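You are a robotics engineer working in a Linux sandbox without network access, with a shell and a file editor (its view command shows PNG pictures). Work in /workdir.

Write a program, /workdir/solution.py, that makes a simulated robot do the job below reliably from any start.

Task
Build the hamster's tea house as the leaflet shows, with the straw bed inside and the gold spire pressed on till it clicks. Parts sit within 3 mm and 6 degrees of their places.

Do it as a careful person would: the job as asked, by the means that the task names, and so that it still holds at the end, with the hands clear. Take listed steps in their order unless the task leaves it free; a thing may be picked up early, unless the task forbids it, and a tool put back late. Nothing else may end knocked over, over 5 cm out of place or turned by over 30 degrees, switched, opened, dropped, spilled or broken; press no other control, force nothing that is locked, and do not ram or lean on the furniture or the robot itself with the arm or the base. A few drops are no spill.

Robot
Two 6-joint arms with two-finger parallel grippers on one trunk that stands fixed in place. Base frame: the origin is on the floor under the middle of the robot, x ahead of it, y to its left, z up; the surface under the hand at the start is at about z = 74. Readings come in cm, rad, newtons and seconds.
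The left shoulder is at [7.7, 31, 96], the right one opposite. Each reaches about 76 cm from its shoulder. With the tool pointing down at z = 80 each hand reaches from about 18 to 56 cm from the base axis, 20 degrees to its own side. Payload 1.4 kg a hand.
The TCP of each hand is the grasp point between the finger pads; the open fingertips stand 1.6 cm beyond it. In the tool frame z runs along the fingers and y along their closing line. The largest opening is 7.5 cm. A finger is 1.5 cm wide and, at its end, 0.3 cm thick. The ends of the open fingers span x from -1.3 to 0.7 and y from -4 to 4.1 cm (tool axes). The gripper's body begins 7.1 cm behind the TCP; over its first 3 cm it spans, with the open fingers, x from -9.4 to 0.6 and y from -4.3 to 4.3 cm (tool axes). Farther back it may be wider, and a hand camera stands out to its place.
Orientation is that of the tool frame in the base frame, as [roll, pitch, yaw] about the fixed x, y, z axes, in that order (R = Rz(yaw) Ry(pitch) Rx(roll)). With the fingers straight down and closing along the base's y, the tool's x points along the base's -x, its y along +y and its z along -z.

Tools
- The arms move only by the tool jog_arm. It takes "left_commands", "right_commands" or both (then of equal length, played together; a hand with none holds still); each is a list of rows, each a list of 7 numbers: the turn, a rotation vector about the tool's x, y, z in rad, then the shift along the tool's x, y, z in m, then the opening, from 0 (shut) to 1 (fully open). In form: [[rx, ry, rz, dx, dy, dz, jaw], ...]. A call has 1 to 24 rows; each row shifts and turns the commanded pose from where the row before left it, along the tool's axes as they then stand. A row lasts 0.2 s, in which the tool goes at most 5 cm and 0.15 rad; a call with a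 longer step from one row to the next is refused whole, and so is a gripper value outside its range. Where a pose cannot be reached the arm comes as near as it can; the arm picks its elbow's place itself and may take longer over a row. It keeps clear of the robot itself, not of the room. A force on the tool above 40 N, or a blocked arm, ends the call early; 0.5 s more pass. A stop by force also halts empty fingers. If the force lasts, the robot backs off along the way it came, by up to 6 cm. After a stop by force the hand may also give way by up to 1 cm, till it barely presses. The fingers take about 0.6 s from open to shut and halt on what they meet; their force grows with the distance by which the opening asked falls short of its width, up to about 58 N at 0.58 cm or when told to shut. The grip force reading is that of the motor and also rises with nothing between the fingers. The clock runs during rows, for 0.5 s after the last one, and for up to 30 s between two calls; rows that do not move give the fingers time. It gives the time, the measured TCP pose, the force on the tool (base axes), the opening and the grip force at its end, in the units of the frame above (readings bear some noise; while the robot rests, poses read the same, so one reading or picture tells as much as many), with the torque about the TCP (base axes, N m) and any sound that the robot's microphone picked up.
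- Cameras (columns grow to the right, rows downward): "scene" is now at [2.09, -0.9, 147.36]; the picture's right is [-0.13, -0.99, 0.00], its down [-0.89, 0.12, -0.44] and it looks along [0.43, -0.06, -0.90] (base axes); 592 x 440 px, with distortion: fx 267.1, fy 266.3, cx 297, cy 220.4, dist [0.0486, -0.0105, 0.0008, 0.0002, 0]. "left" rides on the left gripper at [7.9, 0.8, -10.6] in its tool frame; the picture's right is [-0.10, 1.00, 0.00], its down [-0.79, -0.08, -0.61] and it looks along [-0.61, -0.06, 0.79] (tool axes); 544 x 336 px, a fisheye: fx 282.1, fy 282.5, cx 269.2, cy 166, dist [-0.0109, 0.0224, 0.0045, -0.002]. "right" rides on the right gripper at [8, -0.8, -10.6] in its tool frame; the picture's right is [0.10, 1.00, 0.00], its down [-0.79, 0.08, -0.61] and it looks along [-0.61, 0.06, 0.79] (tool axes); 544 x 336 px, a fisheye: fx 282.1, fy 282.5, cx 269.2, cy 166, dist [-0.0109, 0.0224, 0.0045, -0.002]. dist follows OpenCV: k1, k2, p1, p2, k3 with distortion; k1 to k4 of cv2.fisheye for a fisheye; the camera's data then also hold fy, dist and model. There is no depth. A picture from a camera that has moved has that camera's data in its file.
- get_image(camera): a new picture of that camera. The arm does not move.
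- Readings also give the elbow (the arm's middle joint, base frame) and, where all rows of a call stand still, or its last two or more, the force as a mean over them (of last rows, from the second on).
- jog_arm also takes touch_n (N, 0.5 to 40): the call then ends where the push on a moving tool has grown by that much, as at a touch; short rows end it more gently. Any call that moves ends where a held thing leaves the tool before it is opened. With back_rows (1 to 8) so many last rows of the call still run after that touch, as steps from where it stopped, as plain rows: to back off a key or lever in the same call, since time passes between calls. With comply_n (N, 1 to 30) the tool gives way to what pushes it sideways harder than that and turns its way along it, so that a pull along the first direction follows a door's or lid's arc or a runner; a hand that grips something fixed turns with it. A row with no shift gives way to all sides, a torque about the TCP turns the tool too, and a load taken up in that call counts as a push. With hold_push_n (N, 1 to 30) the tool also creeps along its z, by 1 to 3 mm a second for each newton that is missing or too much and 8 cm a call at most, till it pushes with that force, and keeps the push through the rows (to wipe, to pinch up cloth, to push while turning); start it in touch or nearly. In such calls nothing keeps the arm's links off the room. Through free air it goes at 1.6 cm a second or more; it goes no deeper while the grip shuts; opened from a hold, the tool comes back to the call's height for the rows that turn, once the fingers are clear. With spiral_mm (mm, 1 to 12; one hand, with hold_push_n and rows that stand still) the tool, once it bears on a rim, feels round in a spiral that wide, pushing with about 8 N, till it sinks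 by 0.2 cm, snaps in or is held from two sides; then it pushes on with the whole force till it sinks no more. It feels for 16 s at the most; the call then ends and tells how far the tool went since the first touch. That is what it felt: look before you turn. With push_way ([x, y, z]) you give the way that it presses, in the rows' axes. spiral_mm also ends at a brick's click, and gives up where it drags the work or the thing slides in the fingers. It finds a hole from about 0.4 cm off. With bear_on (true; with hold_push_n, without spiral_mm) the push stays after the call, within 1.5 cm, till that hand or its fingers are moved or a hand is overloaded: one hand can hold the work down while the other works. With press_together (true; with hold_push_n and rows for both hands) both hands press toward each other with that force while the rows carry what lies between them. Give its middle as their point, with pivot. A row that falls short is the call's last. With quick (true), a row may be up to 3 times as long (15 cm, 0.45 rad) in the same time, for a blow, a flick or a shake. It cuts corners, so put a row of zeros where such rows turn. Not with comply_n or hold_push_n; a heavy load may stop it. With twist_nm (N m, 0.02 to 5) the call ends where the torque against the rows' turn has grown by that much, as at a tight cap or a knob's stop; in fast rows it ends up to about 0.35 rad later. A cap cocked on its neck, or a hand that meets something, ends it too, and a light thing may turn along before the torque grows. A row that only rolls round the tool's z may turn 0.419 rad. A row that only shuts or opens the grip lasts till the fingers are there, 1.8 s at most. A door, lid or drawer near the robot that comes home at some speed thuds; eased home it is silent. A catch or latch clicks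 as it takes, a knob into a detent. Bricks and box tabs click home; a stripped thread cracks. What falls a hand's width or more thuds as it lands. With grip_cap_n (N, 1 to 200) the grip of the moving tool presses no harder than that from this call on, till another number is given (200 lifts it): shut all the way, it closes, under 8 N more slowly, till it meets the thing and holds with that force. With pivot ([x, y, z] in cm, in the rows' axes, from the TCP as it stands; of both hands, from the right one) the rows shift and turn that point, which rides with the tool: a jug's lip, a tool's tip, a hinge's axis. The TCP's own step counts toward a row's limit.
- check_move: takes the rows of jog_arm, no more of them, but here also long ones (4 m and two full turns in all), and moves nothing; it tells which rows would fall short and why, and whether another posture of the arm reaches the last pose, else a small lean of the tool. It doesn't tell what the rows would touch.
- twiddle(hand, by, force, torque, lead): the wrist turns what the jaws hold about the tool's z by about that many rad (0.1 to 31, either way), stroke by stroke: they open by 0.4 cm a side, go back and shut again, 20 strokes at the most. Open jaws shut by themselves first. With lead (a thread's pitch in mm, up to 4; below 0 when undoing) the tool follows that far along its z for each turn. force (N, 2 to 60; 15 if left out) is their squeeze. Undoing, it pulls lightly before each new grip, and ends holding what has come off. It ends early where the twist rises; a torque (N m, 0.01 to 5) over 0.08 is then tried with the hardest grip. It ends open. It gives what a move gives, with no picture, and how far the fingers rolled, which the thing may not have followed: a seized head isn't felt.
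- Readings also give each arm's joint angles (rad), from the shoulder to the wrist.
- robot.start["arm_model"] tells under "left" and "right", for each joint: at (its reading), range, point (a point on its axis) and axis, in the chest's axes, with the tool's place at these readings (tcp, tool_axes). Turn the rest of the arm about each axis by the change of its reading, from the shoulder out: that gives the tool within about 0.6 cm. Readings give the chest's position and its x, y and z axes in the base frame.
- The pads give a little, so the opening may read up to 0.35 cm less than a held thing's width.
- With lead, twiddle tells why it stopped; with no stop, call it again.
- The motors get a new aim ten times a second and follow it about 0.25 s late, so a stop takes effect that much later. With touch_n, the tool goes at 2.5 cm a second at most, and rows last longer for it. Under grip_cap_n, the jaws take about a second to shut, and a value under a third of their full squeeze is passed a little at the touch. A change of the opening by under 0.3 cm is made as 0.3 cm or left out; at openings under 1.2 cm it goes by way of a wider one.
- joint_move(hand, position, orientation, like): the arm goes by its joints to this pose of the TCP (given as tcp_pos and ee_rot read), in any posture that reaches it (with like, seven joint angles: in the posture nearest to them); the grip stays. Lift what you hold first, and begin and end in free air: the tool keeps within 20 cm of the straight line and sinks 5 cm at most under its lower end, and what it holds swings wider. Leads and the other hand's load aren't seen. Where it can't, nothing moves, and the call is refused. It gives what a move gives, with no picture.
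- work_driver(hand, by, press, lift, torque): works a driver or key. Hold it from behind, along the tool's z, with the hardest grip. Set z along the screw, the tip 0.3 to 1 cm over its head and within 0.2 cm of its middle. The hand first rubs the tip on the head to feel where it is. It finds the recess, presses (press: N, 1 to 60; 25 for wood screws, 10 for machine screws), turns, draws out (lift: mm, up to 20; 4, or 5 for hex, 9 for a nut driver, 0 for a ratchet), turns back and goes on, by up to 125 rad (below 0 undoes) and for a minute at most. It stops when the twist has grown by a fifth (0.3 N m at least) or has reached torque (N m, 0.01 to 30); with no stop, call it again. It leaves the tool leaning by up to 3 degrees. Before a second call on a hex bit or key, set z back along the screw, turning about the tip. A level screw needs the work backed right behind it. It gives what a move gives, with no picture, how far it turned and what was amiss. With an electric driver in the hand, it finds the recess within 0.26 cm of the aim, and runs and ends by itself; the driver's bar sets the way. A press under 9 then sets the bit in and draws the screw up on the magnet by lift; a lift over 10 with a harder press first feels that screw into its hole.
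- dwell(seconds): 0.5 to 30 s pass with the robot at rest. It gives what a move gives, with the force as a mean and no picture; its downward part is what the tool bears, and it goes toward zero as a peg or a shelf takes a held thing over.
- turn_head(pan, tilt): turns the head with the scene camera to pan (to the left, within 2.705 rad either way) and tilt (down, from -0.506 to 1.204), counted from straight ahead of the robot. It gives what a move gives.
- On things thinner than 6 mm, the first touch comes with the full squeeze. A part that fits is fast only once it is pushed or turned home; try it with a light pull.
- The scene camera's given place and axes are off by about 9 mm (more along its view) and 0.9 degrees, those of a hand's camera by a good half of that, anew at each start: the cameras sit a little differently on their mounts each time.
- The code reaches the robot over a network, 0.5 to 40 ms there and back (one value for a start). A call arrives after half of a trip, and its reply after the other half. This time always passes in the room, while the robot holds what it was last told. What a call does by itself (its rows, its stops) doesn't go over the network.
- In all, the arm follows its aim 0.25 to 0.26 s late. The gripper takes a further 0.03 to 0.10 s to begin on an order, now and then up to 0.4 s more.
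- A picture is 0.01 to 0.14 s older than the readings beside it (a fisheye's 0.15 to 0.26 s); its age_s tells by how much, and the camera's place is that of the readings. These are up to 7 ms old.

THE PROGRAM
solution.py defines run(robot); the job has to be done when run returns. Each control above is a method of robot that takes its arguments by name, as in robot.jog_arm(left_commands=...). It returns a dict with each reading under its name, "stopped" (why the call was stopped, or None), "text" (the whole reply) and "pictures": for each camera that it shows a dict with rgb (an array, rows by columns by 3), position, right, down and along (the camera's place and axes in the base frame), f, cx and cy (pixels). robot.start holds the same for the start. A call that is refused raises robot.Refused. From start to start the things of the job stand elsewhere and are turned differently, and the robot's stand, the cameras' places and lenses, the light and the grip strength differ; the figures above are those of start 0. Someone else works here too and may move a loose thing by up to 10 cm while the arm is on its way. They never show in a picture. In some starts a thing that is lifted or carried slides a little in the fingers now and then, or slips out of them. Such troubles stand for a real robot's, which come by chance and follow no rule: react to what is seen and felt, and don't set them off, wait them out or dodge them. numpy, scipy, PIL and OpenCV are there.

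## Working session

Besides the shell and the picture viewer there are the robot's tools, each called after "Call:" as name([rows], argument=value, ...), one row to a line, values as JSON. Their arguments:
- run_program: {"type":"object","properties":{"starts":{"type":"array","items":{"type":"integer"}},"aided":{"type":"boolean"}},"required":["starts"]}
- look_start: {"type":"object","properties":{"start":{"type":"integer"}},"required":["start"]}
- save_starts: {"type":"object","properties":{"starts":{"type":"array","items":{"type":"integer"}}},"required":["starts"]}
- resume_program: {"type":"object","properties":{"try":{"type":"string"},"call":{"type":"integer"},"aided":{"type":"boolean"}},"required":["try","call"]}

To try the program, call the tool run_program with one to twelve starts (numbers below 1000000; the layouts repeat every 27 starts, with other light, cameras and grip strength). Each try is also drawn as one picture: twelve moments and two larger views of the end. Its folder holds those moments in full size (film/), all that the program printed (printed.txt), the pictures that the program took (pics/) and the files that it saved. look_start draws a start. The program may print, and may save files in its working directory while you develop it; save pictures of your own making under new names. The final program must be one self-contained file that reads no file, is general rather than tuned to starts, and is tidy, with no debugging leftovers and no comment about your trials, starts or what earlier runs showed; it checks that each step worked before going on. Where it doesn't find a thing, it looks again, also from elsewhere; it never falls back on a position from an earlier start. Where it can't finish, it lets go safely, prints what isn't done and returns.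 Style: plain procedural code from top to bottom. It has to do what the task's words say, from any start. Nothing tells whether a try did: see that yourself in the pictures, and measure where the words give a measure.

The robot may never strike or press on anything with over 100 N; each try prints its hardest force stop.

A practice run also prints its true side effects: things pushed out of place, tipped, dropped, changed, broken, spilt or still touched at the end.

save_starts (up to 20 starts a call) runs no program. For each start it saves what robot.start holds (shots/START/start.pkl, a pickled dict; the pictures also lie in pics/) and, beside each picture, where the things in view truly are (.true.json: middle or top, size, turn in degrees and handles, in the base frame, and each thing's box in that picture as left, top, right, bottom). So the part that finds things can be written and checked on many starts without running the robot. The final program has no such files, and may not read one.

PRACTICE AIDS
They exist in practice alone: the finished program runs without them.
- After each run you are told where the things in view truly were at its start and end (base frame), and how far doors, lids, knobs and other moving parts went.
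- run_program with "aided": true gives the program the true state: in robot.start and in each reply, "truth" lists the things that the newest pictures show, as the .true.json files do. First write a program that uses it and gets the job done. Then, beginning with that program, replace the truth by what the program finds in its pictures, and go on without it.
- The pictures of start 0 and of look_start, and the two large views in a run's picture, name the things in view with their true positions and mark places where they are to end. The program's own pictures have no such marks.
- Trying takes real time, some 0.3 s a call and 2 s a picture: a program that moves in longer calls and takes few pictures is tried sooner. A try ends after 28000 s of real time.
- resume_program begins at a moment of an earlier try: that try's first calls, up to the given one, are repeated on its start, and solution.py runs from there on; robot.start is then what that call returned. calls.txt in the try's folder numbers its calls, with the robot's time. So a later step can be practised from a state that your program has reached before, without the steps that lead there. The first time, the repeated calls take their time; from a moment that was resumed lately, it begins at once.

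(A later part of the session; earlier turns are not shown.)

```bash
cd /workdir; cat src/p3_kit.py src/p4_arm.py
```

```text
# ---------------------------------------------------------------- the kit

SIGNS = (-1, 1)
MAT, TABLE_TOP, MAT_HEIGHT = (15.0, 39.0), -1.7, 75.7
POST_HOLDERS = [(11.8, 18 + 5.8 * k, 1.0) for k in range(4)]
PAPER_HOLDER, DOOR_HOLDER = (5.2, 30, 0), (-0.8, 21.5, 0)
WINDOW_HOLDERS, RAIL_HOLDERS = [(-8.2, 22.5, 0), (-8.2, 33.5, 0)], [(-2.5, -32.5, 0), (-8, -32.5, 0)]
FRONT, MIDDLE, BACK, SIDE, VERANDA, DECK = -2.7, 1.5, 5.7, 5.4, -6.7, 1.2


def hole(half, z, at):
    return stack((half, half, z - 0.01), (half, half, z + 0.003), at=at), DARK


def board_model():
    """The mat with the floor's jig and the parts' holders."""
    pieces = [(box(-MAT[0], MAT[0], -MAT[1], MAT[1], TABLE_TOP, 0), GREEN)]
    slots = ([(at, 4.2, 0.24) for at in (PAPER_HOLDER, DOOR_HOLDER)] + [(at, 2.5, 0.24) for at in WINDOW_HOLDERS]
             + [(at, 2.3, 0.35) for at in RAIL_HOLDERS])
    for s in SIGNS:
        pieces += [(box(s * 7.76, s * 8.94, -2.4, 2.4, 0, 1), WOOD), (box(-2.4, 2.4, s * 7.66, s * 8.84, 0, 1), WOOD)]
        for (x, y, _), half, gap in slots:
            pieces.append((box(x + s * gap, x + s * (gap + 0.5), y - half, y + half, 0, 1.07), WOOD))
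    for at in POST_HOLDERS:
        pieces += [(stack((1.3, 1.3, 0), (1.3, 1.3, 0.96), at=at), WOOD), hole(0.5, 0.96, at)]
    return shape(pieces)


def floor_model():
    pieces = [(box(-7.7, 7.7, -7.6, 7.6, 0, DECK), (DARK, DARK, WOOD))]
    for s in SIGNS:
        pieces += [hole(0.51, DECK, (x, s * SIDE)) for x in (FRONT, BACK)]
        pieces += [hole(0.32, DECK, (VERANDA, s * y)) for y in (3.3, 6.7)]
        pieces += [(box(MIDDLE + s * 2.3, MIDDLE + s * 2.7, -3.3, 3.3, DECK, 1.5), WOOD),
                   (box(MIDDLE - 2.3, MIDDLE + 2.3, s * 2.9, s * 3.3, DECK, 1.5), WOOD)]
    return shape(pieces)


def post_model():
    """A post stands on its shoulder, at z = 0."""
    corner = np.vstack([box(0.23, 0.9, 0.23, 0.9, 0, 6.9), box(0.37, 0.9, 0.37, 0.9, 6.9, 7.2)[1::2]])
    return shape([(corner * [i, j, 1], RED) for i in SIGNS for j in SIGNS]
                 + [(stack((0.5, 0.5, 0), (0.5, 0.5, 6.9), (0.36, 0.36, 7.2)), (ANY, ANY, RED)),
                    (lathe((0.3, 7.2), (0.3, 8.05), (0.18, 8.2)), WOOD),
                    (stack((0.46, 0.46, 0), (0.46, 0.46, -0.8), (0.3, 0.3, -1)), WOOD)])


def wall_model(half):
    return shape([(box(-0.18, 0.18, -half, half, 0, 7.1), (WOOD, BROWN, BROWN))])


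def rail_model():
    return shape([(box(-0.3, 0.3, -2.3, 2.3, 2.83, 3.6), RED), (box(-0.18, 0.18, -1.4, 1.4, 1.7, 2.1), RED)]
                 + [(stack((0.3, 0.3, 0), (0.3, 0.3, 2.83), at=(0, 1.7 * s)), RED) for s in SIGNS])


def wide_roof_model():
    return shape([(stack((6.9, 8.1, 0), (6.9, 8.1, 0.4), (5.4, 6.6, 1.2)), GREY),
                  (stack((2, 2, 1.2), (2, 2, 2.6), (1.8, 1.8, 2.9)), WOOD)]
                 + [(lathe((0.36, 1.19), (0.36, 1.203), at=(4.2 * i, SIDE * j), n=8), DARK) for i in SIGNS for j in SIGNS])


def storey_model():
    walls = [(box(2.04, 2.5, -2.5, 2.5, 0, 3.6) @ rz(k * np.pi / 2), RED) for k in range(4)]
    panes = [(box(2.49, 2.51, s * 0.14, s * 1.57, 0.88, 2.72) @ rz(k * np.pi / 2), ANY) for k in range(4) for s in SIGNS]
    return shape(walls + panes)


def top_roof_model():
    return shape([(stack((1.8, 1.8, 0), (2, 2, 0.2), (2, 2, 0.8)), ANY),
                  (stack((4.2, 4.2, 0.8), (4.2, 4.2, 1.1), (1.08, 1.08, 2.8)), GREY),
                  (lathe((0.92, 2.8), (0.92, 4.2)), RED), (lathe((0.31, 4.2), (0.31, 4.95), (0.2, 5.1)), WOOD)])


def spire_model():
    return shape([(lathe((0.75, 0), (0.75, 1.15), (0.43, 2.16), (0.03, 3.2)), GOLD)])


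def bed_model():
    return shape([(box(-1.73, 1.73, -2.8, 2.8, 0.22, 1.2), STRAW), (stack((2, 2.6, 0), (2.2, 2.8, 0.22)), ANY)]
                 + [(box(1.73 * s, 2.22 * s, -2.8, 2.8, 0.22, 1.2), MOSS) for s in SIGNS])


def holds_of(grips):
    """All ways for the tool to point at the grips: its turns in the part's frame, with each grip's point, width and dislike."""
    holds = []
    for point, axis, width, dislike in grips:
        for closing in (axis, -axis):
            for angle in np.radians(np.arange(0, 360, 7.5)):
                along = rotm(closing * angle) @ (X if axis[2] else -Z)
                holds.append((np.array([np.cross(closing, along), closing, along]).T, point, width, dislike))
    return [np.array(column, float) for column in zip(*holds)]


def kind(name, model, colour, turns, bites, grips, rests, holders=(), entry=0.0, rocks=0.0, pins=0.0):
    """A sort of part, which looks alike in so many turns about its z and meets a seat first at its own height `entry`.
    A grip is a point, a closing axis, a width and a dislike; the fingertips reach beyond the point by one of the bites.
    A rest is a way to lie on the table, with its number of like turns. Holders are seats where it can wait.
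    Let go at a tilt of up to `rocks`, it settles upright. Beside its seat's mouth, `pins` may stand this high."""
    lo, hi = model['lo'].min(0), model['hi'].max(0)
    return dict(name=name, model=model, colour=colour, turns=turns, bites=bites, holds=holds_of(grips), rests=rests,
                holders=[(np.eye(3), np.array(at, float)) for at in holders], entry=entry * Z, rocks=rocks, pins=pins,
                skin=skin(model, 0.8), sole=skin(model, np.linalg.norm(hi - lo) / 28),
                middle=(lo + hi) / 2, radius=np.linalg.norm(hi - lo) / 2, span=hi[:2].max())


def wall_kind(half):
    grips = [((0, y, 6.2), X, 0.36, abs(y) / 5) for y in np.linspace(1.7 - half, half - 1.7, 5)]
    return kind('wall', wall_model(half), WOOD, 2, (1.2,), grips, [(LYING, 1)],
                [PAPER_HOLDER, DOOR_HOLDER] + WINDOW_HOLDERS, pins=1.0)


UPRIGHT, LYING = np.eye(3), ry(np.pi / 2)
POST_HOLES = [(BACK, -SIDE, DECK), (FRONT, -SIDE, DECK), (BACK, SIDE, DECK), (FRONT, SIDE, DECK)]
BED = kind('bed', bed_model(), STRAW, 2, (0.45, 0.3, 0.15),
           [((0, y, 1.0), X, 4.4, abs(y) / 2) for y in (0, -1.1, 1.1, -2, 2)]
           + [((x, 0, 1.0), Y, 5.6, abs(x) / 2) for x in (0, -0.8, 0.8, -1.5, 1.5)], [(UPRIGHT, 2)])
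POST = kind('post', post_model(), RED, 4, (1.5, 0.6), [((0, 0, 5.4), axis, 1.8, 0) for axis in (X, Y)], [(LYING, 1)],
            POST_HOLDERS + POST_HOLES, entry=-1.0)
LONG_WALL, SHORT_WALL = wall_kind(4.85), wall_kind(3.65)
RAIL = kind('railing', rail_model(), RED, 2, (1.0, 0.6), [((0, 0, 3.2), X, 0.6, 0), ((0, 0, 3.2), Y, 4.6, 2)], [(LYING, 1)],
            RAIL_HOLDERS)
WIDE_ROOF = kind('wide roof', wide_roof_model(), GREY, 2, (0.7, 0.5, 0.3), [((0, 0, 2.3), axis, 4.0, 0) for axis in (X, Y)],
                 [(UPRIGHT, 2)], entry=0.65)
STOREY = kind('storey', storey_model(), RED, 4, (1.2, 0.6), [((0, 0, 2.2), axis, 5.0, 0) for axis in (X, Y)],
              [(UPRIGHT, 4), (LYING, 1)], rocks=0.26)
TOP_ROOF = kind('pointed roof', top_roof_model(), GREY, 4, (0.6, 0.45, 0.3),
                [((0, 0, 3.7), rz(k * np.pi / 8)[0], 1.8, 0) for k in range(8)], [(UPRIGHT, 4)])
SPIRE = kind('spire', spire_model(), GOLD, 12, (0.55, 0.4, 0.25),
             [((0, 0, 0.9), rz(k * np.pi / 6)[1], 1.5, 0) for k in range(6)],
             [(UPRIGHT, 12), (LYING, 1), (ry(1.88), 1)], rocks=0.26)

TABLE = shape([(box(-19, 62, -70, 60, -5, TABLE_TOP), ANY)])
ROOM_WALL = shape([(box(-80, 80, -90, -67, -2, 90), ANY)])
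LEAFLET = shape([(np.array([[x + k, y, z] for y in (-21.2, 21.2) for x, z in ((0, 0), (15.1, 26)) for k in (0, 0.3)]), WHITE)])
HOUSE = shape([(box(FRONT - 1, BACK + 1, -SIDE - 1, SIDE + 1, 0, 18), ANY), (box(-7, MIDDLE + 6.9, -8.1, 8.1, 0, 9), ANY)])
PLATFORM = shape([(box(-30, 17.7, -43, 43, 50, 91.5), ANY)])  # in the robot's frame, with the margin that it keeps


def leaflet_space(half):
    """The space that the leaning leaflet and its stand take up."""
    return shape([(np.array([[x, y, z] for y in (-half, half) for x, z in ((-0.6, 0), (14.5, 27), (25, 27), (25, 0))]), ANY)])


def finger_model(*levels, side):
    """A finger from sections (front x, back x, thickness, z) in the tool's frame, with the jaws shut."""
    sections = [[[x, 0, z], [back, 0, z], [x, side * thick, z], [back, side * thick / 2, z]] for x, back, thick, z in levels]
    return shape([(np.array(a + b), HAND) for a, b in zip(sections, sections[1:])])


FINGER_END = 1.55
FINGERS = [finger_model((0.58, -0.68, 0.27, FINGER_END), (0.74, -2.8, 0.63, -1.41), (1.05, -5.1, 1.82, -5.1), side=s)
           for s in SIGNS]
KNUCKLES = [finger_model((1, -7, 1.9, -5.1), (1, -9.2, 2.3, -5.8), (1, -9.2, 2.3, -6.7), side=s) for s in SIGNS]
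WEB = finger_model((-1, -2.1, 0.8, -0.1), (-2, -3.7, 1.4, -1.8), (-3, -5.4, 2, -3), (-4, -9.3, 2.6, -4.5), (-4, -9.3, 2.6, -5.5), side=1)
PALM = shape([(box(-9.3, 0.6, -4.3, 4.3, -8.7, -6.7), HAND), (lathe((3, -8.7), (3, -19), at=(-4.4, 0), n=8), HAND)])
FINGER_SKIN = np.vstack([skin(FINGERS[1], 0.5), skin(KNUCKLES[1], 1.2), skin(WEB, 0.9)])
PALM_SKIN = skin(PALM, 1.5)


# ---------------------------------------------------------------- where the hands truly are

FRICTION = np.array([10, 24, 19, 18, 16, 16]) * 1e-3  # how far a joint trails its command
PLAY = np.array([3.5, 3, 3, 1, 1, 1]) * 1e-3  # how far a link trails its motor
# An arm's faults: joint offsets, the place of its foot, the tool's turn and shift, and the sag of four joints.
FAULTS = np.r_[[0.04] * 6, [1.5] * 3, [0.01] * 3, [0.3] * 3, [0.015] * 4]
DRIFT = np.r_[[0.003] * 6, [0.04] * 3, [0.002] * 3, [0.03] * 3, [0] * 4]


class Trouble(Exception):
    """A step has not worked."""


def read_pose(reply, name):
    return Rotation.from_euler('xyz', reply[name + '_ee_rot']).as_matrix(), np.array(reply[name + '_tcp_pos'], float)


def camera_pose(picture):
    axes = np.array([picture['right'], picture['down'], picture['along']]).T
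    return Rotation.from_matrix(axes).as_matrix(), np.array(picture['position'], float)


def new_arm(start, name, side):
    foot = np.array([6, 30 * side, 96.0])
    R, t = read_pose(start, name)
    q = inverse(R, t - foot)[0]
    tool = node()
    return dict(name=name, side=side, foot=foot, q=q, motor=q, aim=(R, t - foot), push=np.zeros(6), jaw=1.0, held=None,
                width=0.0, lag=np.array([FRICTION, FRICTION]), stick=1.3 * np.array([FRICTION, FRICTION]),
                fault=np.zeros(19), doubt=np.diag(FAULTS ** 2), tool=tool, seen_at=q,
                eye=node(*chain(undo((R, t)), camera_pose(start['pictures'][name])), parent=tool),
                fingers=[node(model=m, parent=tool) for m in FINGERS],
                body=[node(model=m, parent=tool) for m in KNUCKLES + [PALM]])


def other(arm):
    return S['arms'][arm is S['arms'][0]]


def free_arms():
    return [arm for arm in S['arms'] if arm['held'] is None]


def bending(q, fault):
    _, lean, elbow, wrist, swing, _ = q.T
    fore, pitch, none = np.sin(lean + elbow - CRANK), lean + elbow + wrist, 0 * lean
    levers = [none, np.sin(lean) + 0.7 * fore, fore, np.sin(pitch), np.sin(swing) * np.cos(pitch), none]
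    return fault[:6] + np.array(levers).T * [0, *fault[15:], 0]


def tool_pose(arm, q, fault=None):
    """The tool's pose in the board's frame at these joint readings."""
    fault = arm['fault'] if fault is None else fault
    R, t = forward(q + bending(q, fault))
    return R @ rotm(fault[9:12]), arm['foot'] + fault[6:9] + t + R @ fault[12:15]


def joints_for(arm, pose):
    """The joint readings that put the tool in a pose, and the room (about cm) that is left to the arm's limits."""
    fault = arm['fault']
    R = pose[0] @ rotm(-fault[9:12])
    bent, stretch = inverse(R, pose[1] - R @ fault[12:15] - arm['foot'] - fault[6:9])
    q = bent - bending(bent - bending(bent, fault), fault)
    return q, np.minimum(stretch, 20 * np.minimum(q - Q_LOW, Q_HIGH - q).min(-1))


def difference(goal, pose, point=np.zeros(3)):
    """The shift of a point of the tool, and the turn, that lead from a pose to the goal."""
    return np.r_[goal[1] - pose[1] + (goal[0] - pose[0]) @ point, rotv(goal[0] @ pose[0].T)]


def uncertainty(arm):
    """How the tool's pose depends on the faults, the faults' covariance after the last moves, and the pose's."""
    q, fault = arm['q'], arm['fault']
    pose = tool_pose(arm, q)
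    slopes = np.array([difference(tool_pose(arm, q, fault + 1e-4 * axis), pose) for axis in np.eye(19)]).T * 1e4
    doubt = arm['doubt'] + np.diag(DRIFT ** 2) * np.clip(np.abs(q - arm['seen_at']).max() * 5, 0.3, 1.5)
    return slopes, doubt, slopes @ doubt @ slopes.T


def learn(arm):
    """Takes the tool's pose, as just fitted to a picture, into the estimate of the arm's faults (a Kalman step)."""
    slopes, doubt, expected = uncertainty(arm)
    gain = doubt @ slopes.T @ np.linalg.inv(expected)
    for _ in range(3):
        arm['fault'] = arm['fault'] + gain @ difference(world(arm['tool']), tool_pose(arm, arm['q']))
    arm['doubt'] = doubt - gain @ slopes @ doubt + gain @ arm['tool']['cover'] @ gain.T
    arm['seen_at'] = arm['q']


def take_readings(reply):
    S['reply'] = reply
    for arm in S['arms']:
        R, t = read_pose(reply, arm['name'])
        arm['motor'] = inverse(R, t - arm['foot'])[0]
        arm['q'] = np.clip(arm['q'], arm['motor'] - PLAY, arm['motor'] + PLAY)
        arm['tool']['R'], arm['tool']['t'] = tool_pose(arm, arm['q'])
        arm['gap'] = reply[arm['name'] + '_finger_gap']
        for piece, side in zip(arm['fingers'] + arm['body'], SIGNS * 2):
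            piece['t'] = side * arm['gap'] / 2 * Y


# ---------------------------------------------------------------- moving the arms

def holding(arm):
    return -0.45 < arm['gap'] - arm['width'] < 0.25 and arm['gap'] > 0.12


def anchor(arm):
    """Sets the commanded pose to where the arm is. After that it is known, as rows only ever add to it."""
    R, t = forward(arm['motor'])
    try:
        take_readings(S['robot'].joint_move(hand=arm['name'], position=(t + arm['foot']).tolist(),
                                            orientation=Rotation.from_matrix(R).as_euler('xyz').tolist(),
                                            like=list(S['reply'][arm['name'] + '_joint angles'])))
    except S['robot'].Refused:
        return
    arm['aim'], arm['push'] = (R, t), np.zeros(6)


def command(arm, targets, **options):
    """Sends joint targets, a row or more for each. Tells whether they were all played."""
    rows = []
    R0, t0 = arm['aim']
    for q in targets:
        R, t = forward(np.clip(q, Q_LOW, Q_HIGH))
        count = int(max(np.linalg.norm(rotv(R0.T @ R)) / 0.145, np.linalg.norm(t - t0) / 4.8)) + 1
        for left in range(count, 0, -1):  # the robot takes rows to four decimals
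            turn, shift = np.round(rotv(R0.T @ R) / left, 4), np.round((t - t0) @ R0 / left / 100, 4)
            rows.append([*turn.tolist(), *shift.tolist(), float(arm['jaw'])])
            R0, t0 = R0 @ rotm(turn), t0 + R0 @ shift * 100
    for first in range(0, len(rows), 24):
        reply = S['robot'].jog_arm(**{arm['name'] + '_commands': rows[first:first + 24]}, **options)
        take_readings(reply)
        S['heard'] += str(reply.get('heard'))
        if reply['stopped'] or 'out of reach' in reply['text']:
            log('STOP', arm['name'], reply['stopped'], [l for l in reply['text'].split('\n') if 'reach' in l])  #D
            arm['aim'] = forward(arm['motor'])
            anchor(arm)
            break
    else:
        arm['aim'] = R0, t0
    if arm['held'] is not None and not holding(arm):
        raise Trouble('the %s has slipped from the fingers' % arm['held']['kind']['name'])
    return arm['aim'][1] is t0


def lag_for(arm, step):
    return np.sign(step) * np.where(step > 0, arm['lag'][1], arm['lag'][0])


def follow(arm, path):
    """Runs through a path of joint readings, each joint led by as much as it trails."""
    targets, last, lead, run_up = [], arm['q'], np.zeros(6), np.zeros(6)
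    for q in path:
        step = q - last
        run_up = np.where(step * run_up > 0, run_up + step, step)
        lead = np.where(np.abs(run_up) > 2e-3, lag_for(arm, step), 0)
        targets.append(q + lead)
        last = q
    if not command(arm, targets + targets[-1:] * 2 + [path[-1]]):
        return False
    for j in np.flatnonzero(np.abs(run_up) > 0.03):
        way = int(run_up[j] > 0)
        trailed = (targets[-1][j] - arm['q'][j]) * np.sign(run_up[j])
        arm['lag'][way, j] += 0.4 * (np.clip(trailed, 0.3 * FRICTION[j], 1.7 * FRICTION[j]) - arm['lag'][way, j])
    arm['push'] = np.zeros(6)
    log(arm['name'], 'follow', len(path), 'dq', ((arm['q'] - path[-1]) * 1e3).round(), 't', arm['tool']['t'].round(2))  #D
    return True


def rest(arm, rows=2):
    """Takes the strain off the joints, so that they stand still."""
    arm['push'] = np.zeros(6)
    return command(arm, [arm['motor']] * rows)


def set_jaws(arm, opening, **options):
    arm['jaw'] = min(opening / 7.5, 1.0)
    arm['push'] = np.zeros(6)
    command(arm, [arm['motor']] * (5 if opening else 11), **options)


def joint_slopes(arm, point):
    """How a point of the tool shifts, and how the tool turns, with each joint."""
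    pose = tool_pose(arm, arm['q'])
    return np.array([difference(tool_pose(arm, arm['q'] + 1e-4 * axis), pose, point) for axis in np.eye(6)]).T * 1e4


def joint_step(arm, goal, point, slack):
    """The step of as few and as light joints as will bring a point of the tool within slack of the goal.
    Slack is sideways (cm), along the shoulder's arc (cm of height), in lean and in yaw (degrees)."""
    pose, slopes = tool_pose(arm, arm['q']), joint_slopes(arm, point)
    scale = np.diag([slack[0], slack[0], 0, *np.radians([slack[2], slack[2], slack[3]])])
    scale[:, 2] = slopes[:, 1] / slopes[2, 1] * slack[1]
    slopes, miss = np.linalg.solve(scale, slopes), np.linalg.solve(scale, difference(goal, pose, point))
    step = np.zeros(6)
    if np.abs(miss).max() > 1:
        for joints in ([1], [3, 4], [3, 4, 5], [1, 3, 4, 5], [0, 1, 3, 4, 5], [1, 2, 3, 4, 5], [0, 1, 2, 3, 4, 5]):
            step[:] = 0
            step[joints] = np.linalg.lstsq(slopes[:, joints], miss, rcond=None)[0]
            if np.abs(miss - slopes @ step).max() < 0.75:
                break
        effect = np.abs(slopes * step).max(0)
        step[effect < min(0.4, effect.max())] = 0
    log('    miss', miss.round(1), 'step', (step * 1e3).round(), 'push', (arm['push'] * 1e3).round())  #D
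    return step


def nudge(arm, step, hardest):
    """Commands a small step. A joint that friction has held back gets pushed a little harder each time."""
    way = np.sign(step)
    push = np.where(way == np.sign(arm['push']), np.abs(arm['push']) + 2e-3, 0.8 * np.abs(lag_for(arm, step)))
    arm['push'] = way * np.minimum(push, hardest * FRICTION)
    if not command(arm, [np.where(way == 0, arm['motor'], arm['q'] + step + arm['push'])] * 2):
        raise Trouble('the arm was stopped')


def tap(arm, step):
    """Moves joints by a small step with a short pulse, which ends before a joint that breaks free can run on."""
    before, way = arm['motor'], np.sign(step)
    step = np.abs(arm['q'] + step + way * PLAY - before) * np.abs(way)
    step *= 0.014 / max(step.max(), 0.014)
    sides = (way > 0).astype(int), np.arange(6)
    arm['push'] = np.zeros(6)
    if not command(arm, [before + way * (arm['stick'][sides] + step / 0.5), before]):
        raise Trouble('the arm was stopped')
    short = np.clip(step - way * (arm['motor'] - before), -0.006, 0.006) * np.abs(way)
    arm['stick'][sides] = np.clip(arm['stick'][sides] + 0.8 * short, 0.5 * FRICTION, 3 * FRICTION)


def trim(arm, goal, point, slack, tries=12):
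    """Brings a point of the tool to rest within slack of the goal, in free air."""
    for _ in range(tries):
        step = joint_step(arm, goal, point, slack)
        if not step.any():
            return True
        if np.abs(step).max() < 0.03:
            tap(arm, step)
        elif not follow(arm, [arm['q'] + step * share for share in (0.4, 0.8, 1)]):
            raise Trouble('the arm was stopped')
    return False
```

```bash
cd /workdir; cat src/p5_plan.py
```

```text
# ---------------------------------------------------------------- keeping clear

def balls(arm, q):
    """Middles and radii of balls that cover the arm and its camera; the last four cover the hand."""
    shoulder, elbow, pitch_joint, yaw_joint, t, wrist, R = links(q + bending(q, arm['fault']))
    middles = [*np.linspace(shoulder, elbow, 4), *np.linspace(elbow, pitch_joint, 5)[1:], yaw_joint,
               yaw_joint + 6.5 * wrist[:, 0], t + R @ (arm['eye']['t'] + [0.7, 0, -0.9]), t + R @ [3.5, 0, -12.3],
               *(t + np.array([[-4.4, 0, -12], [-4, 0, -6.5], [-1.5, 0, -3], [0, 0, 0]]) @ R.T)]
    radii = [4.5] * 8 + [4, 4, 2, 1.5, 4, 7, 5, 4]
    return np.array(middles) + arm['foot'] + arm['fault'][6:9], np.array(radii)


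def hand_points(arm, q, opening):
    """Balls on the hand (of no size) and round the arm: middles, radii and the berth that each should be given."""
    finger = FINGER_SKIN + opening / 2 * Y
    points = np.vstack([finger, finger * [1, -1, 1], PALM_SKIN])
    R, t = tool_pose(arm, q)
    middles, radii = (values[4:-4] for values in balls(arm, q))
    return (np.vstack([points @ R.T + t, middles]), np.r_[np.zeros(len(points)), radii],
            np.r_[np.clip(0.22 - 0.07 * points[:, 2], 0, 0.7), np.full(len(radii), 0.7)])


def clearance(points, radii, things):
    """How far each ball stays from the things, up to 3 cm."""
    gaps = np.full(len(points), 3.0)
    for thing in things:
        R, t = world(thing)
        model, local = thing['model'], (points - t) @ R
        near = np.maximum(model['lo'].min(0) - local, local - model['hi'].max(0)).max(1) < radii + gaps
        if near.any():
            gaps[near] = np.minimum(gaps[near], outside(model, local[near]) - radii[near])
    return gaps


def arms_apart(arm, q, other_q=None):
    (a, ra), (b, rb) = balls(arm, q), balls(other(arm), other(arm)['q'] if other_q is None else other_q)
    return (cdist(a, b) - ra[:, None] - rb).min()


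def obstacles(*but):
    return [thing for thing in S['things'] + S['room'] if not any(thing is b for b in but)]


def platform(arm, q):
    """The robot's own body where the arm believes it to be, at these joint readings."""
    R, t = forward(q)
    return node(*chain(tool_pose(arm, q), undo((R, t + arm['foot']))), PLATFORM)


def room_at(arm, q, opening, things):
    """The clearance of the hand, and of what it holds, from these things."""
    points, radii, berth = hand_points(arm, q, opening)
    radii = radii + berth
    if arm['held'] is not None:
        R, t = chain(tool_pose(arm, q), (arm['held']['R'], arm['held']['t']))
        load = arm['held']['kind']['skin'] @ R.T + t
        points, radii = np.vstack([points, load]), np.r_[radii, np.zeros(len(load))]
    return min(clearance(points, radii, things).min(), 2 + clearance(points, radii, [platform(arm, q)]).min() * 2)


def paced(path, speed):
    """Spreads rows over a path of joint readings, `speed` cm to a row and slower at both ends."""
    path = np.array(path)
    poses = [forward(q) for q in path]
    lengths = [max(np.linalg.norm(b[1] - a[1]), 30 * np.linalg.norm(rotv(b[0] @ a[0].T)), 1e-6) for a, b in zip(poses, poses[1:])]
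    along = np.r_[0, np.cumsum(lengths)]
    marks = [along[-1]]
    while marks[-1] > 0:
        marks.append(marks[-1] - min(speed, 0.5 * len(marks), 0.7 + 0.6 * marks[-1]))
    return [np.array([np.interp(mark, along, column) for column in path.T]) for mark in marks[-2::-1]]


def straight(arm, start, end):
    """Joint readings along the straight line between two poses of the tool."""
    turn = rotv(end[0] @ start[0].T)
    count = int(np.linalg.norm(end[1] - start[1])) + 2
    return [joints_for(arm, (rotm(turn * k) @ start[0], start[1] + (end[1] - start[1]) * k))[0] for k in np.linspace(0, 1, count)]


def glide(arm, goal, speed=1.5):
    if not follow(arm, paced(straight(arm, world(arm['tool']), goal), speed)):
        raise Trouble('the arm was stopped')


def raised(arm, pose, height):
    """Joint readings from a pose up to a height. Where the arm is too short for that, the tool leans outward."""
    path, lean = [], 0.0
    out = unit((pose[1] - arm['foot'] - arm['fault'][6:9]) * [1, 1, 0])
    for z in np.linspace(pose[1][2], max(height, pose[1][2]), int(max(height - pose[1][2], 0) / 1.5) + 2):
        while True:
            q, spare = joints_for(arm, (rotm(np.cross(out, Z) * lean) @ pose[0], np.r_[pose[1][:2], z]))
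            if spare > 0.6 or lean > 0.7 or not path:
                break
            lean += 0.04
        path.append(np.clip(q, Q_LOW + 0.03, Q_HIGH - 0.03))
    return path


def route(arm, goal):
    """A path to the goal: up, across at the least height that clears everything well, and down. None if there is none."""
    start, things = world(arm['tool']), obstacles(arm['held'])
    near = np.linalg.norm(goal[1][:2] - start[1][:2]) < 4 and degrees_between(goal[0][:, 0], start[0][:, 0]) < 20
    things += [] if near else [node(model=LOW_AIR)]
    best, lowest = (-9, None), min(start[1][2], goal[1][2])
    for height in np.arange(lowest, 38, 2.0):
        up, down = raised(arm, start, height), raised(arm, goal, height)[::-1]
        across = list(np.linspace(up[-1], down[0], int(np.abs(down[0] - up[-1]).max() / 0.05) + 2))
        room = 2.0
        for q in across[::-1]:
            room = min(room, room_at(arm, q, max(arm['gap'], 7.5 * arm['jaw']), things))
            if room <= best[0]:
                break
        if room > best[0]:
            best = room, up + across + down
        if room >= 2:
            break
    return best[1] if best[0] > 0.7 else None


LOW_AIR = shape([(box(-22, 22, -55, 50, -2, 3.5), ANY)])  # loose parts may lie anywhere in here


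def parked(arm):
    return DOWN, arm['foot'] + arm['fault'][6:9] + [20, 15 * arm['side'], 3]


def crosses(arm, path):
    """Whether a path comes too near to the other arm."""
    return min(arms_apart(arm, q) for q in path) < min(4, arms_apart(arm, arm['q']) - 0.5)


def travel(arm, goal):
    """Takes the tool to a pose in free air; the other arm makes way if it has to."""
    for _ in range(3):
        path = route(arm, goal)
        if path is not None and other(arm)['held'] is None and crosses(arm, path):
            park(other(arm))
        if path is None:
            raise Trouble('there is no free way for the %s hand' % arm['name'])
        if follow(arm, paced(path, 3.5)):
            return anchor(arm)
    raise Trouble('the %s arm was stopped on its way' % arm['name'])


def park(arm):
    if np.linalg.norm(arm['tool']['t'] - parked(arm)[1]) > 3:
        path = route(arm, parked(arm))
        if path is None or not follow(arm, paced(path, 3.5)):
            raise Trouble('the %s arm cannot withdraw' % arm['name'])


# ---------------------------------------------------------------- choosing grips and viewpoints

HOVER = 2.0  # how high a part is held over the mouth of its seat while the cameras look
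FOLDED = 2.28  # with the elbow bent farther than this, the hand may meet its own arm


def strain(arm, poses, height):
    """How awkward it is for the arm to work at these poses of the tool and at a height over them."""
    q, spare = joints_for(arm, poses)
    spare = np.minimum(spare, joints_for(arm, lifted(poses, height))[1] + 0.35)
    lean = np.degrees(np.arccos(np.clip(-poses[0][..., 2, 2], -1, 1)))
    cost = (np.maximum(lean - 15, 0) / 25) ** 2 + np.maximum(3 - spare, 0) ** 2 / 3 + np.maximum(poses[0][..., 2, 0], -0.2)
    cost += q ** 2 @ [0, 0, 0, 0, 0.1, 0.05] + 20 * np.maximum(q[..., 2] - FOLDED, 0)
    return np.where((spare > 0.9) & (lean < 78), cost, np.inf)


def finger_room(arm, pose, part, width, around):
    """How cramped it is for the hand to come straight down on a part and shut, and the opening that is best for that."""
    path = [joints_for(arm, lifted(pose, height))[0] for height in (0, 1.5, 3, 5)]
    best = np.inf, None
    for slack in (2.2, 1.2, 0.8) + (0.45,) * (part['model'] is SPIRE['model']):
        room, opening = 2.5, min(width + slack, 7.5)
        for q, gap in [(path[0], width + 0.4)] + [(q, opening) for q in path]:
            points, radii, berth = hand_points(arm, q, gap)
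            room = min(room, (clearance(points, radii, around) / berth).min(), 3 * room_at(arm, q, gap, []) - 5)
            if room < 0.45 or clearance(points, radii, [part]).min() < 0.1:
                if gap < opening:
                    return best
                break
        else:
            best = min(best, (0.7 * (2.2 - slack) + 2.5 - room + 6 * max(1 - room, 0), opening))
            if room > 2:
                break
    return best


def grip_options(part, seats):
    """Each way (cost, arm, number of the hold, seat) to hold the part such that an arm reaches it and one of the seats."""
    sort, options = part['kind'], []
    turns, points, _, dislikes = sort['holds']
    poses = chain(world(part), (turns, points))
    for arm in part.get('arms', free_arms()):
        first = strain(arm, poses, 4) + dislikes
        for failed, R in part['failures']:
            first += 2 * (failed is arm) * ((poses[0] * R).sum((1, 2)) > 2.8)
        numbers = np.flatnonzero(first < np.inf)
        for seat in seats:
            poses_there = chain(seat, (turns[numbers], points[numbers]))
            costs = first[numbers] + strain(arm, poses_there, seat[2] + HOVER) + 0.8 * seat[3]
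            if sort is SPIRE and seat[2]:
                costs[poses_there[0][:, 2, 2] > -0.76] = np.inf  # too oblique for pressing
            options += [(cost, arm, number, seat) for cost, number in zip(costs, numbers) if cost < np.inf]
    return sorted(options, key=lambda option: option[0])


def plan_grip(part, seats, worst=np.inf):
    """The best grip with room for the fingers at both ends: `hold` is the tool's pose in the part's frame."""
    sort, best, around, known = part['kind'], None, obstacles(part, part.get('for')), {}
    for cost, arm, number, seat in grip_options(part, seats)[:1500]:
        if cost >= worst:
            break
        R, point, width, _ = (column[number] for column in sort['holds'])
        for bite in sort['bites']:
            hold, key = (R, point - (FINGER_END - bite) * R[:, 2]), (arm['name'], number, bite)
            if key not in known:
                known[key] = finger_room(arm, chain(world(part), hold), part, width, around)
            total = cost + known[key][0] + 1.5 * (1 - bite / sort['bites'][0])
            if total < worst:
                total += 0.6 * finger_room(arm, chain(seat, hold), node(*seat[:2], sort['model']), width, around)[0]
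            if total < worst:
                worst = total
                best = dict(arm=arm, hold=hold, point=point, width=width, opening=known[key][1], seat=seat, cost=total)
    return best


def seats_at(sort, pose, depth, drop=0.0):
    """A seat is a pose to let the part go in, how deep it has gone in by then, and how far it has yet to slide down.
    These are all that look alike."""
    return [(pose[0] @ rz(2 * np.pi * k / sort['turns']), pose[1] + drop * Z, depth - drop, drop) for k in range(sort['turns'])]


def any_grip(part, worst=np.inf):
    """The best grip on a part as it lies, wherever it is to go."""
    return plan_grip(part, seats_at(part['kind'], world(part), 0)[:1], worst)


def pointing_down(closing):
    return np.array([np.cross(closing, -Z), closing, -Z]).T


def bearings(part):
    """How the fingertips can bear on a part to draw it clear: their place, their opening, the tool's turns and the way to go.
    They go astride a spire that lies too near an edge, and behind a bed that leans over the mat's."""
    R, t = world(part)
    found = []
    if part['kind'] is SPIRE and R[2, 2] < 0.5:
        body, across = SPIRE['skin'] @ R.T + t, unit(np.cross(R[:, 2], Z))
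        way = max((across, -across), key=lambda way: clearance(body + way + 2 * Z, 2 + 0 * body[:, 0], obstacles(part)).sum())
        turns = [rotm(lean * across) @ pointing_down(side * across) for side in SIGNS for lean in (0, -0.2, 0.2)]
        for opening in (1.1, 0.7):
            height = body[:, 2].min() + 0.65 + np.sqrt(0.75 ** 2 - (opening / 2) ** 2)
            found.append((np.r_[(t + 0.65 * R[:, 2])[:2], height], opening, turns, way))
    if part['kind'] is BED and R[2, 2] < 0.98:
        uphill = unit(R[:, 2] * [-1, -1, 0])
        turns = [ry(lean) @ pointing_down(rz(k * np.pi / 12)[0]) for k in range(24) for lean in np.arange(0, 0.6, 0.05)]
        for side in [2.2 * s * R[:, 0] for s in SIGNS] + [2.8 * s * R[:, 1] for s in SIGNS]:
            inward = unit(side * [-1, -1, 0])
            for run_up in (1.7, 2.0) if inward @ uphill > 0.45 else ():
                tips = t + 0.3 * R[:, 2] + side - run_up * inward + 0.6 * unit(uphill - (inward @ uphill) * inward)
                found.append((tips, 0.4, turns, inward * (run_up - 0.8 + 1.4 / (inward @ uphill)) + (0.3 - tips[2]) * Z))
    return found


def drawn(pose, way):
    """The tool's pose when its fingertips have gone this way, by a swing under the palm."""
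    R = rotm(np.cross(way, Z) / 10) @ pose[0]
    return R, pose[1] + way + FINGER_END * (pose[0] - R)[:, 2]


def plan_draw(part):
    """The easiest of the bearings that leaves the hand room all the way, or None."""
    def fits(arm, path, things):
        least = 0.5 if part['kind'] is BED else 2 if opening > 1 else 0.1
        return all((clearance(points, radii, things) / berth).min() > least and room_at(arm, q, opening, []) > 2
                   for q in path for points, radii, berth in [hand_points(arm, q, opening)])

    for tips, opening, turns, way in bearings(part):
        options = [(strain(arm, (R, tips), 4) + 100 * (1 + R[2, 2]), arm, (R, tips - FINGER_END * R[:, 2]))
                   for arm in free_arms() for R in turns]
        for cost, arm, pose in sorted((option for option in options if option[0] < np.inf), key=lambda option: option[0]):
            if (fits(arm, straight(arm, pose, lifted(pose, 4)), obstacles() if part['kind'] is BED else obstacles(part))
                    and fits(arm, straight(arm, pose, drawn(pose, way)), obstacles(part))):
                return dict(arm=arm, hold=chain(undo(world(part)), pose), opening=opening, way=way, cost=cost, seat=world(part))
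    return None


def on_mat(sort, R, spot):
    """The pose of a part that is turned so and touches the mat, with its middle over a spot."""
    t = spot - R @ sort['middle']
    return R, t - (sort['model']['points'] @ R[2] + t[2]).min() * Z


def stations(part):
    """Where a part can be set down to be gripped anew: the pose that it then has, and the seats that lead to it."""
    sort, found = part['kind'], []
    others = [thing for thing in S['things'] if thing is not part and thing is not part.get('for') and thing['parent'] is None]
    for R, t in sort['holders']:
        if clearance(sort['skin'] + t, 0 * sort['skin'][:, 0], others[2:]).min() > 0.3:
            found.append(((R, t), seats_at(sort, (R, t), 1.0)))
    if found and world(part)[0][2, 2] > 0.9:
        return found
    under, disc = ground(np.zeros(3), 42, others), lathe(*[(r, 0) for r in np.linspace(0.3, sort['radius'] + 0.7, 8)], n=32)
    spots = [np.array([x, y, 0.0]) for x in np.arange(-12, 13, 4) for y in np.arange(-36, 37, 4)]
    spots = [spot for spot in spots if np.abs(under(np.clip(spot + disc, -42, 42))).max() < 0.1]
    spots.sort(key=lambda spot: abs(abs(spot[1]) - 14) + 0.5 * abs(spot[0] + 6))
    for spot in spots[:8] + spots[8:32:4]:
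        for face, turns in sort['rests'][:2]:
            for yaw in np.arange(0, 2 * np.pi / turns - 0.01, np.pi / 4):
                pose = on_mat(sort, rz(yaw) @ face, spot)
                seats = seats_at(sort, pose, 0)
                for tilt in (-sort['rocks'], sort['rocks']) if face is UPRIGHT and sort['rocks'] else ():
                    seats += [(*on_mat(sort, seat[0] @ ry(tilt), spot), 0, 0) for seat in seats[:sort['turns']]]
                found.append((pose, seats))
    return found


def plan_move(part, seats, stops):
    """The first grip of the easiest way to one of the seats, with so many stops at most to grip the part anew."""
    best = plan_grip(part, seats) if stops == 0 else plan_move(part, seats, stops - 1)
    if stops == 0 or (not any_grip(part) if best is None else best['cost'] < 6 or stops > 1):
        return best
    ways = []
    for pose, leading in stations(part):
        there = dict(part, R=pose[0], t=pose[1], failures=[], **{'for': part.get('for', part)})
        first, second = grip_options(part, leading), grip_options(there, seats)
        if first and (second or stops > 1):
            ways.append((first[0][0] + (second[0][0] if second else 0), there, leading))
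    for least, there, leading in sorted(ways, key=lambda way: way[0])[:20]:
        worst = np.inf if best is None else best['cost'] - 3
        first = plan_grip(part, leading, worst) if least < worst else None
        second = first and plan_move(there, seats, stops - 1)
        if second and first['cost'] + second['cost'] < worst:
            best = dict(first, cost=first['cost'] + second['cost'] + 3)
            if stops > 1:
                break
    return best


def looking_at(arm, point, distance, heading, slope):
    """The tool's pose in which its camera sees a point, just clear of the fingertips, from this direction."""
    sight = unit(arm['eye']['R'] @ [0, -0.27, 1])
    R = rz(heading) @ ry(slope - np.arctan2(sight[2], -sight[0])) @ DOWN
    return R, point - R @ (arm['eye']['t'] + distance * sight)


def viewpoint(arm, points, things, distances, slopes, across=None, other_q=None):
    """A pose from which the hand's camera sees the points well, if need be from across another line of sight."""
    middle, here, options = points.mean(0), world(arm['tool']), []
    for heading in np.radians(np.arange(-135, 136, 15)):
        for slope in np.radians(slopes):
            for distance in distances:
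                pose = looking_at(arm, middle, distance, heading, slope)
                q, spare = joints_for(arm, pose)
                if spare > 1.5 and q[2] < FOLDED and (other_q is None or min(arms_apart(arm, q, o) for o in other_q) > 6):
                    cost = 0.02 * distance + 0.05 * q[5] ** 2 + 0.003 * np.linalg.norm(pose[1] - here[1])
                    cost += 0.3 * abs(slope - np.radians(slopes[0]))
                    cost += 0 if across is None else np.cos(heading - np.arctan2(across[1], across[0])) ** 2
                    options.append((cost, pose, q))
    best, least = None, np.inf
    for cost, pose, q in sorted(options, key=lambda option: option[0]):
        if cost >= least:
            break
        eye = pose[1] + pose[0] @ arm['eye']['t']
        distance = np.linalg.norm(points - eye, axis=1)
        cost += 1.5 * np.mean(cast(things, eye, (points - eye) / distance[:, None])[0] < distance - 0.5)
        if cost < least and room_at(arm, q, 7.5, obstacles() + [node(model=LOW_AIR)]) > 2.2:
            path = [] if other_q is None else route(arm, pose)
            if other_q is None or path is not None and not crosses(arm, path):
                best, least = pose, cost
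    return best
```

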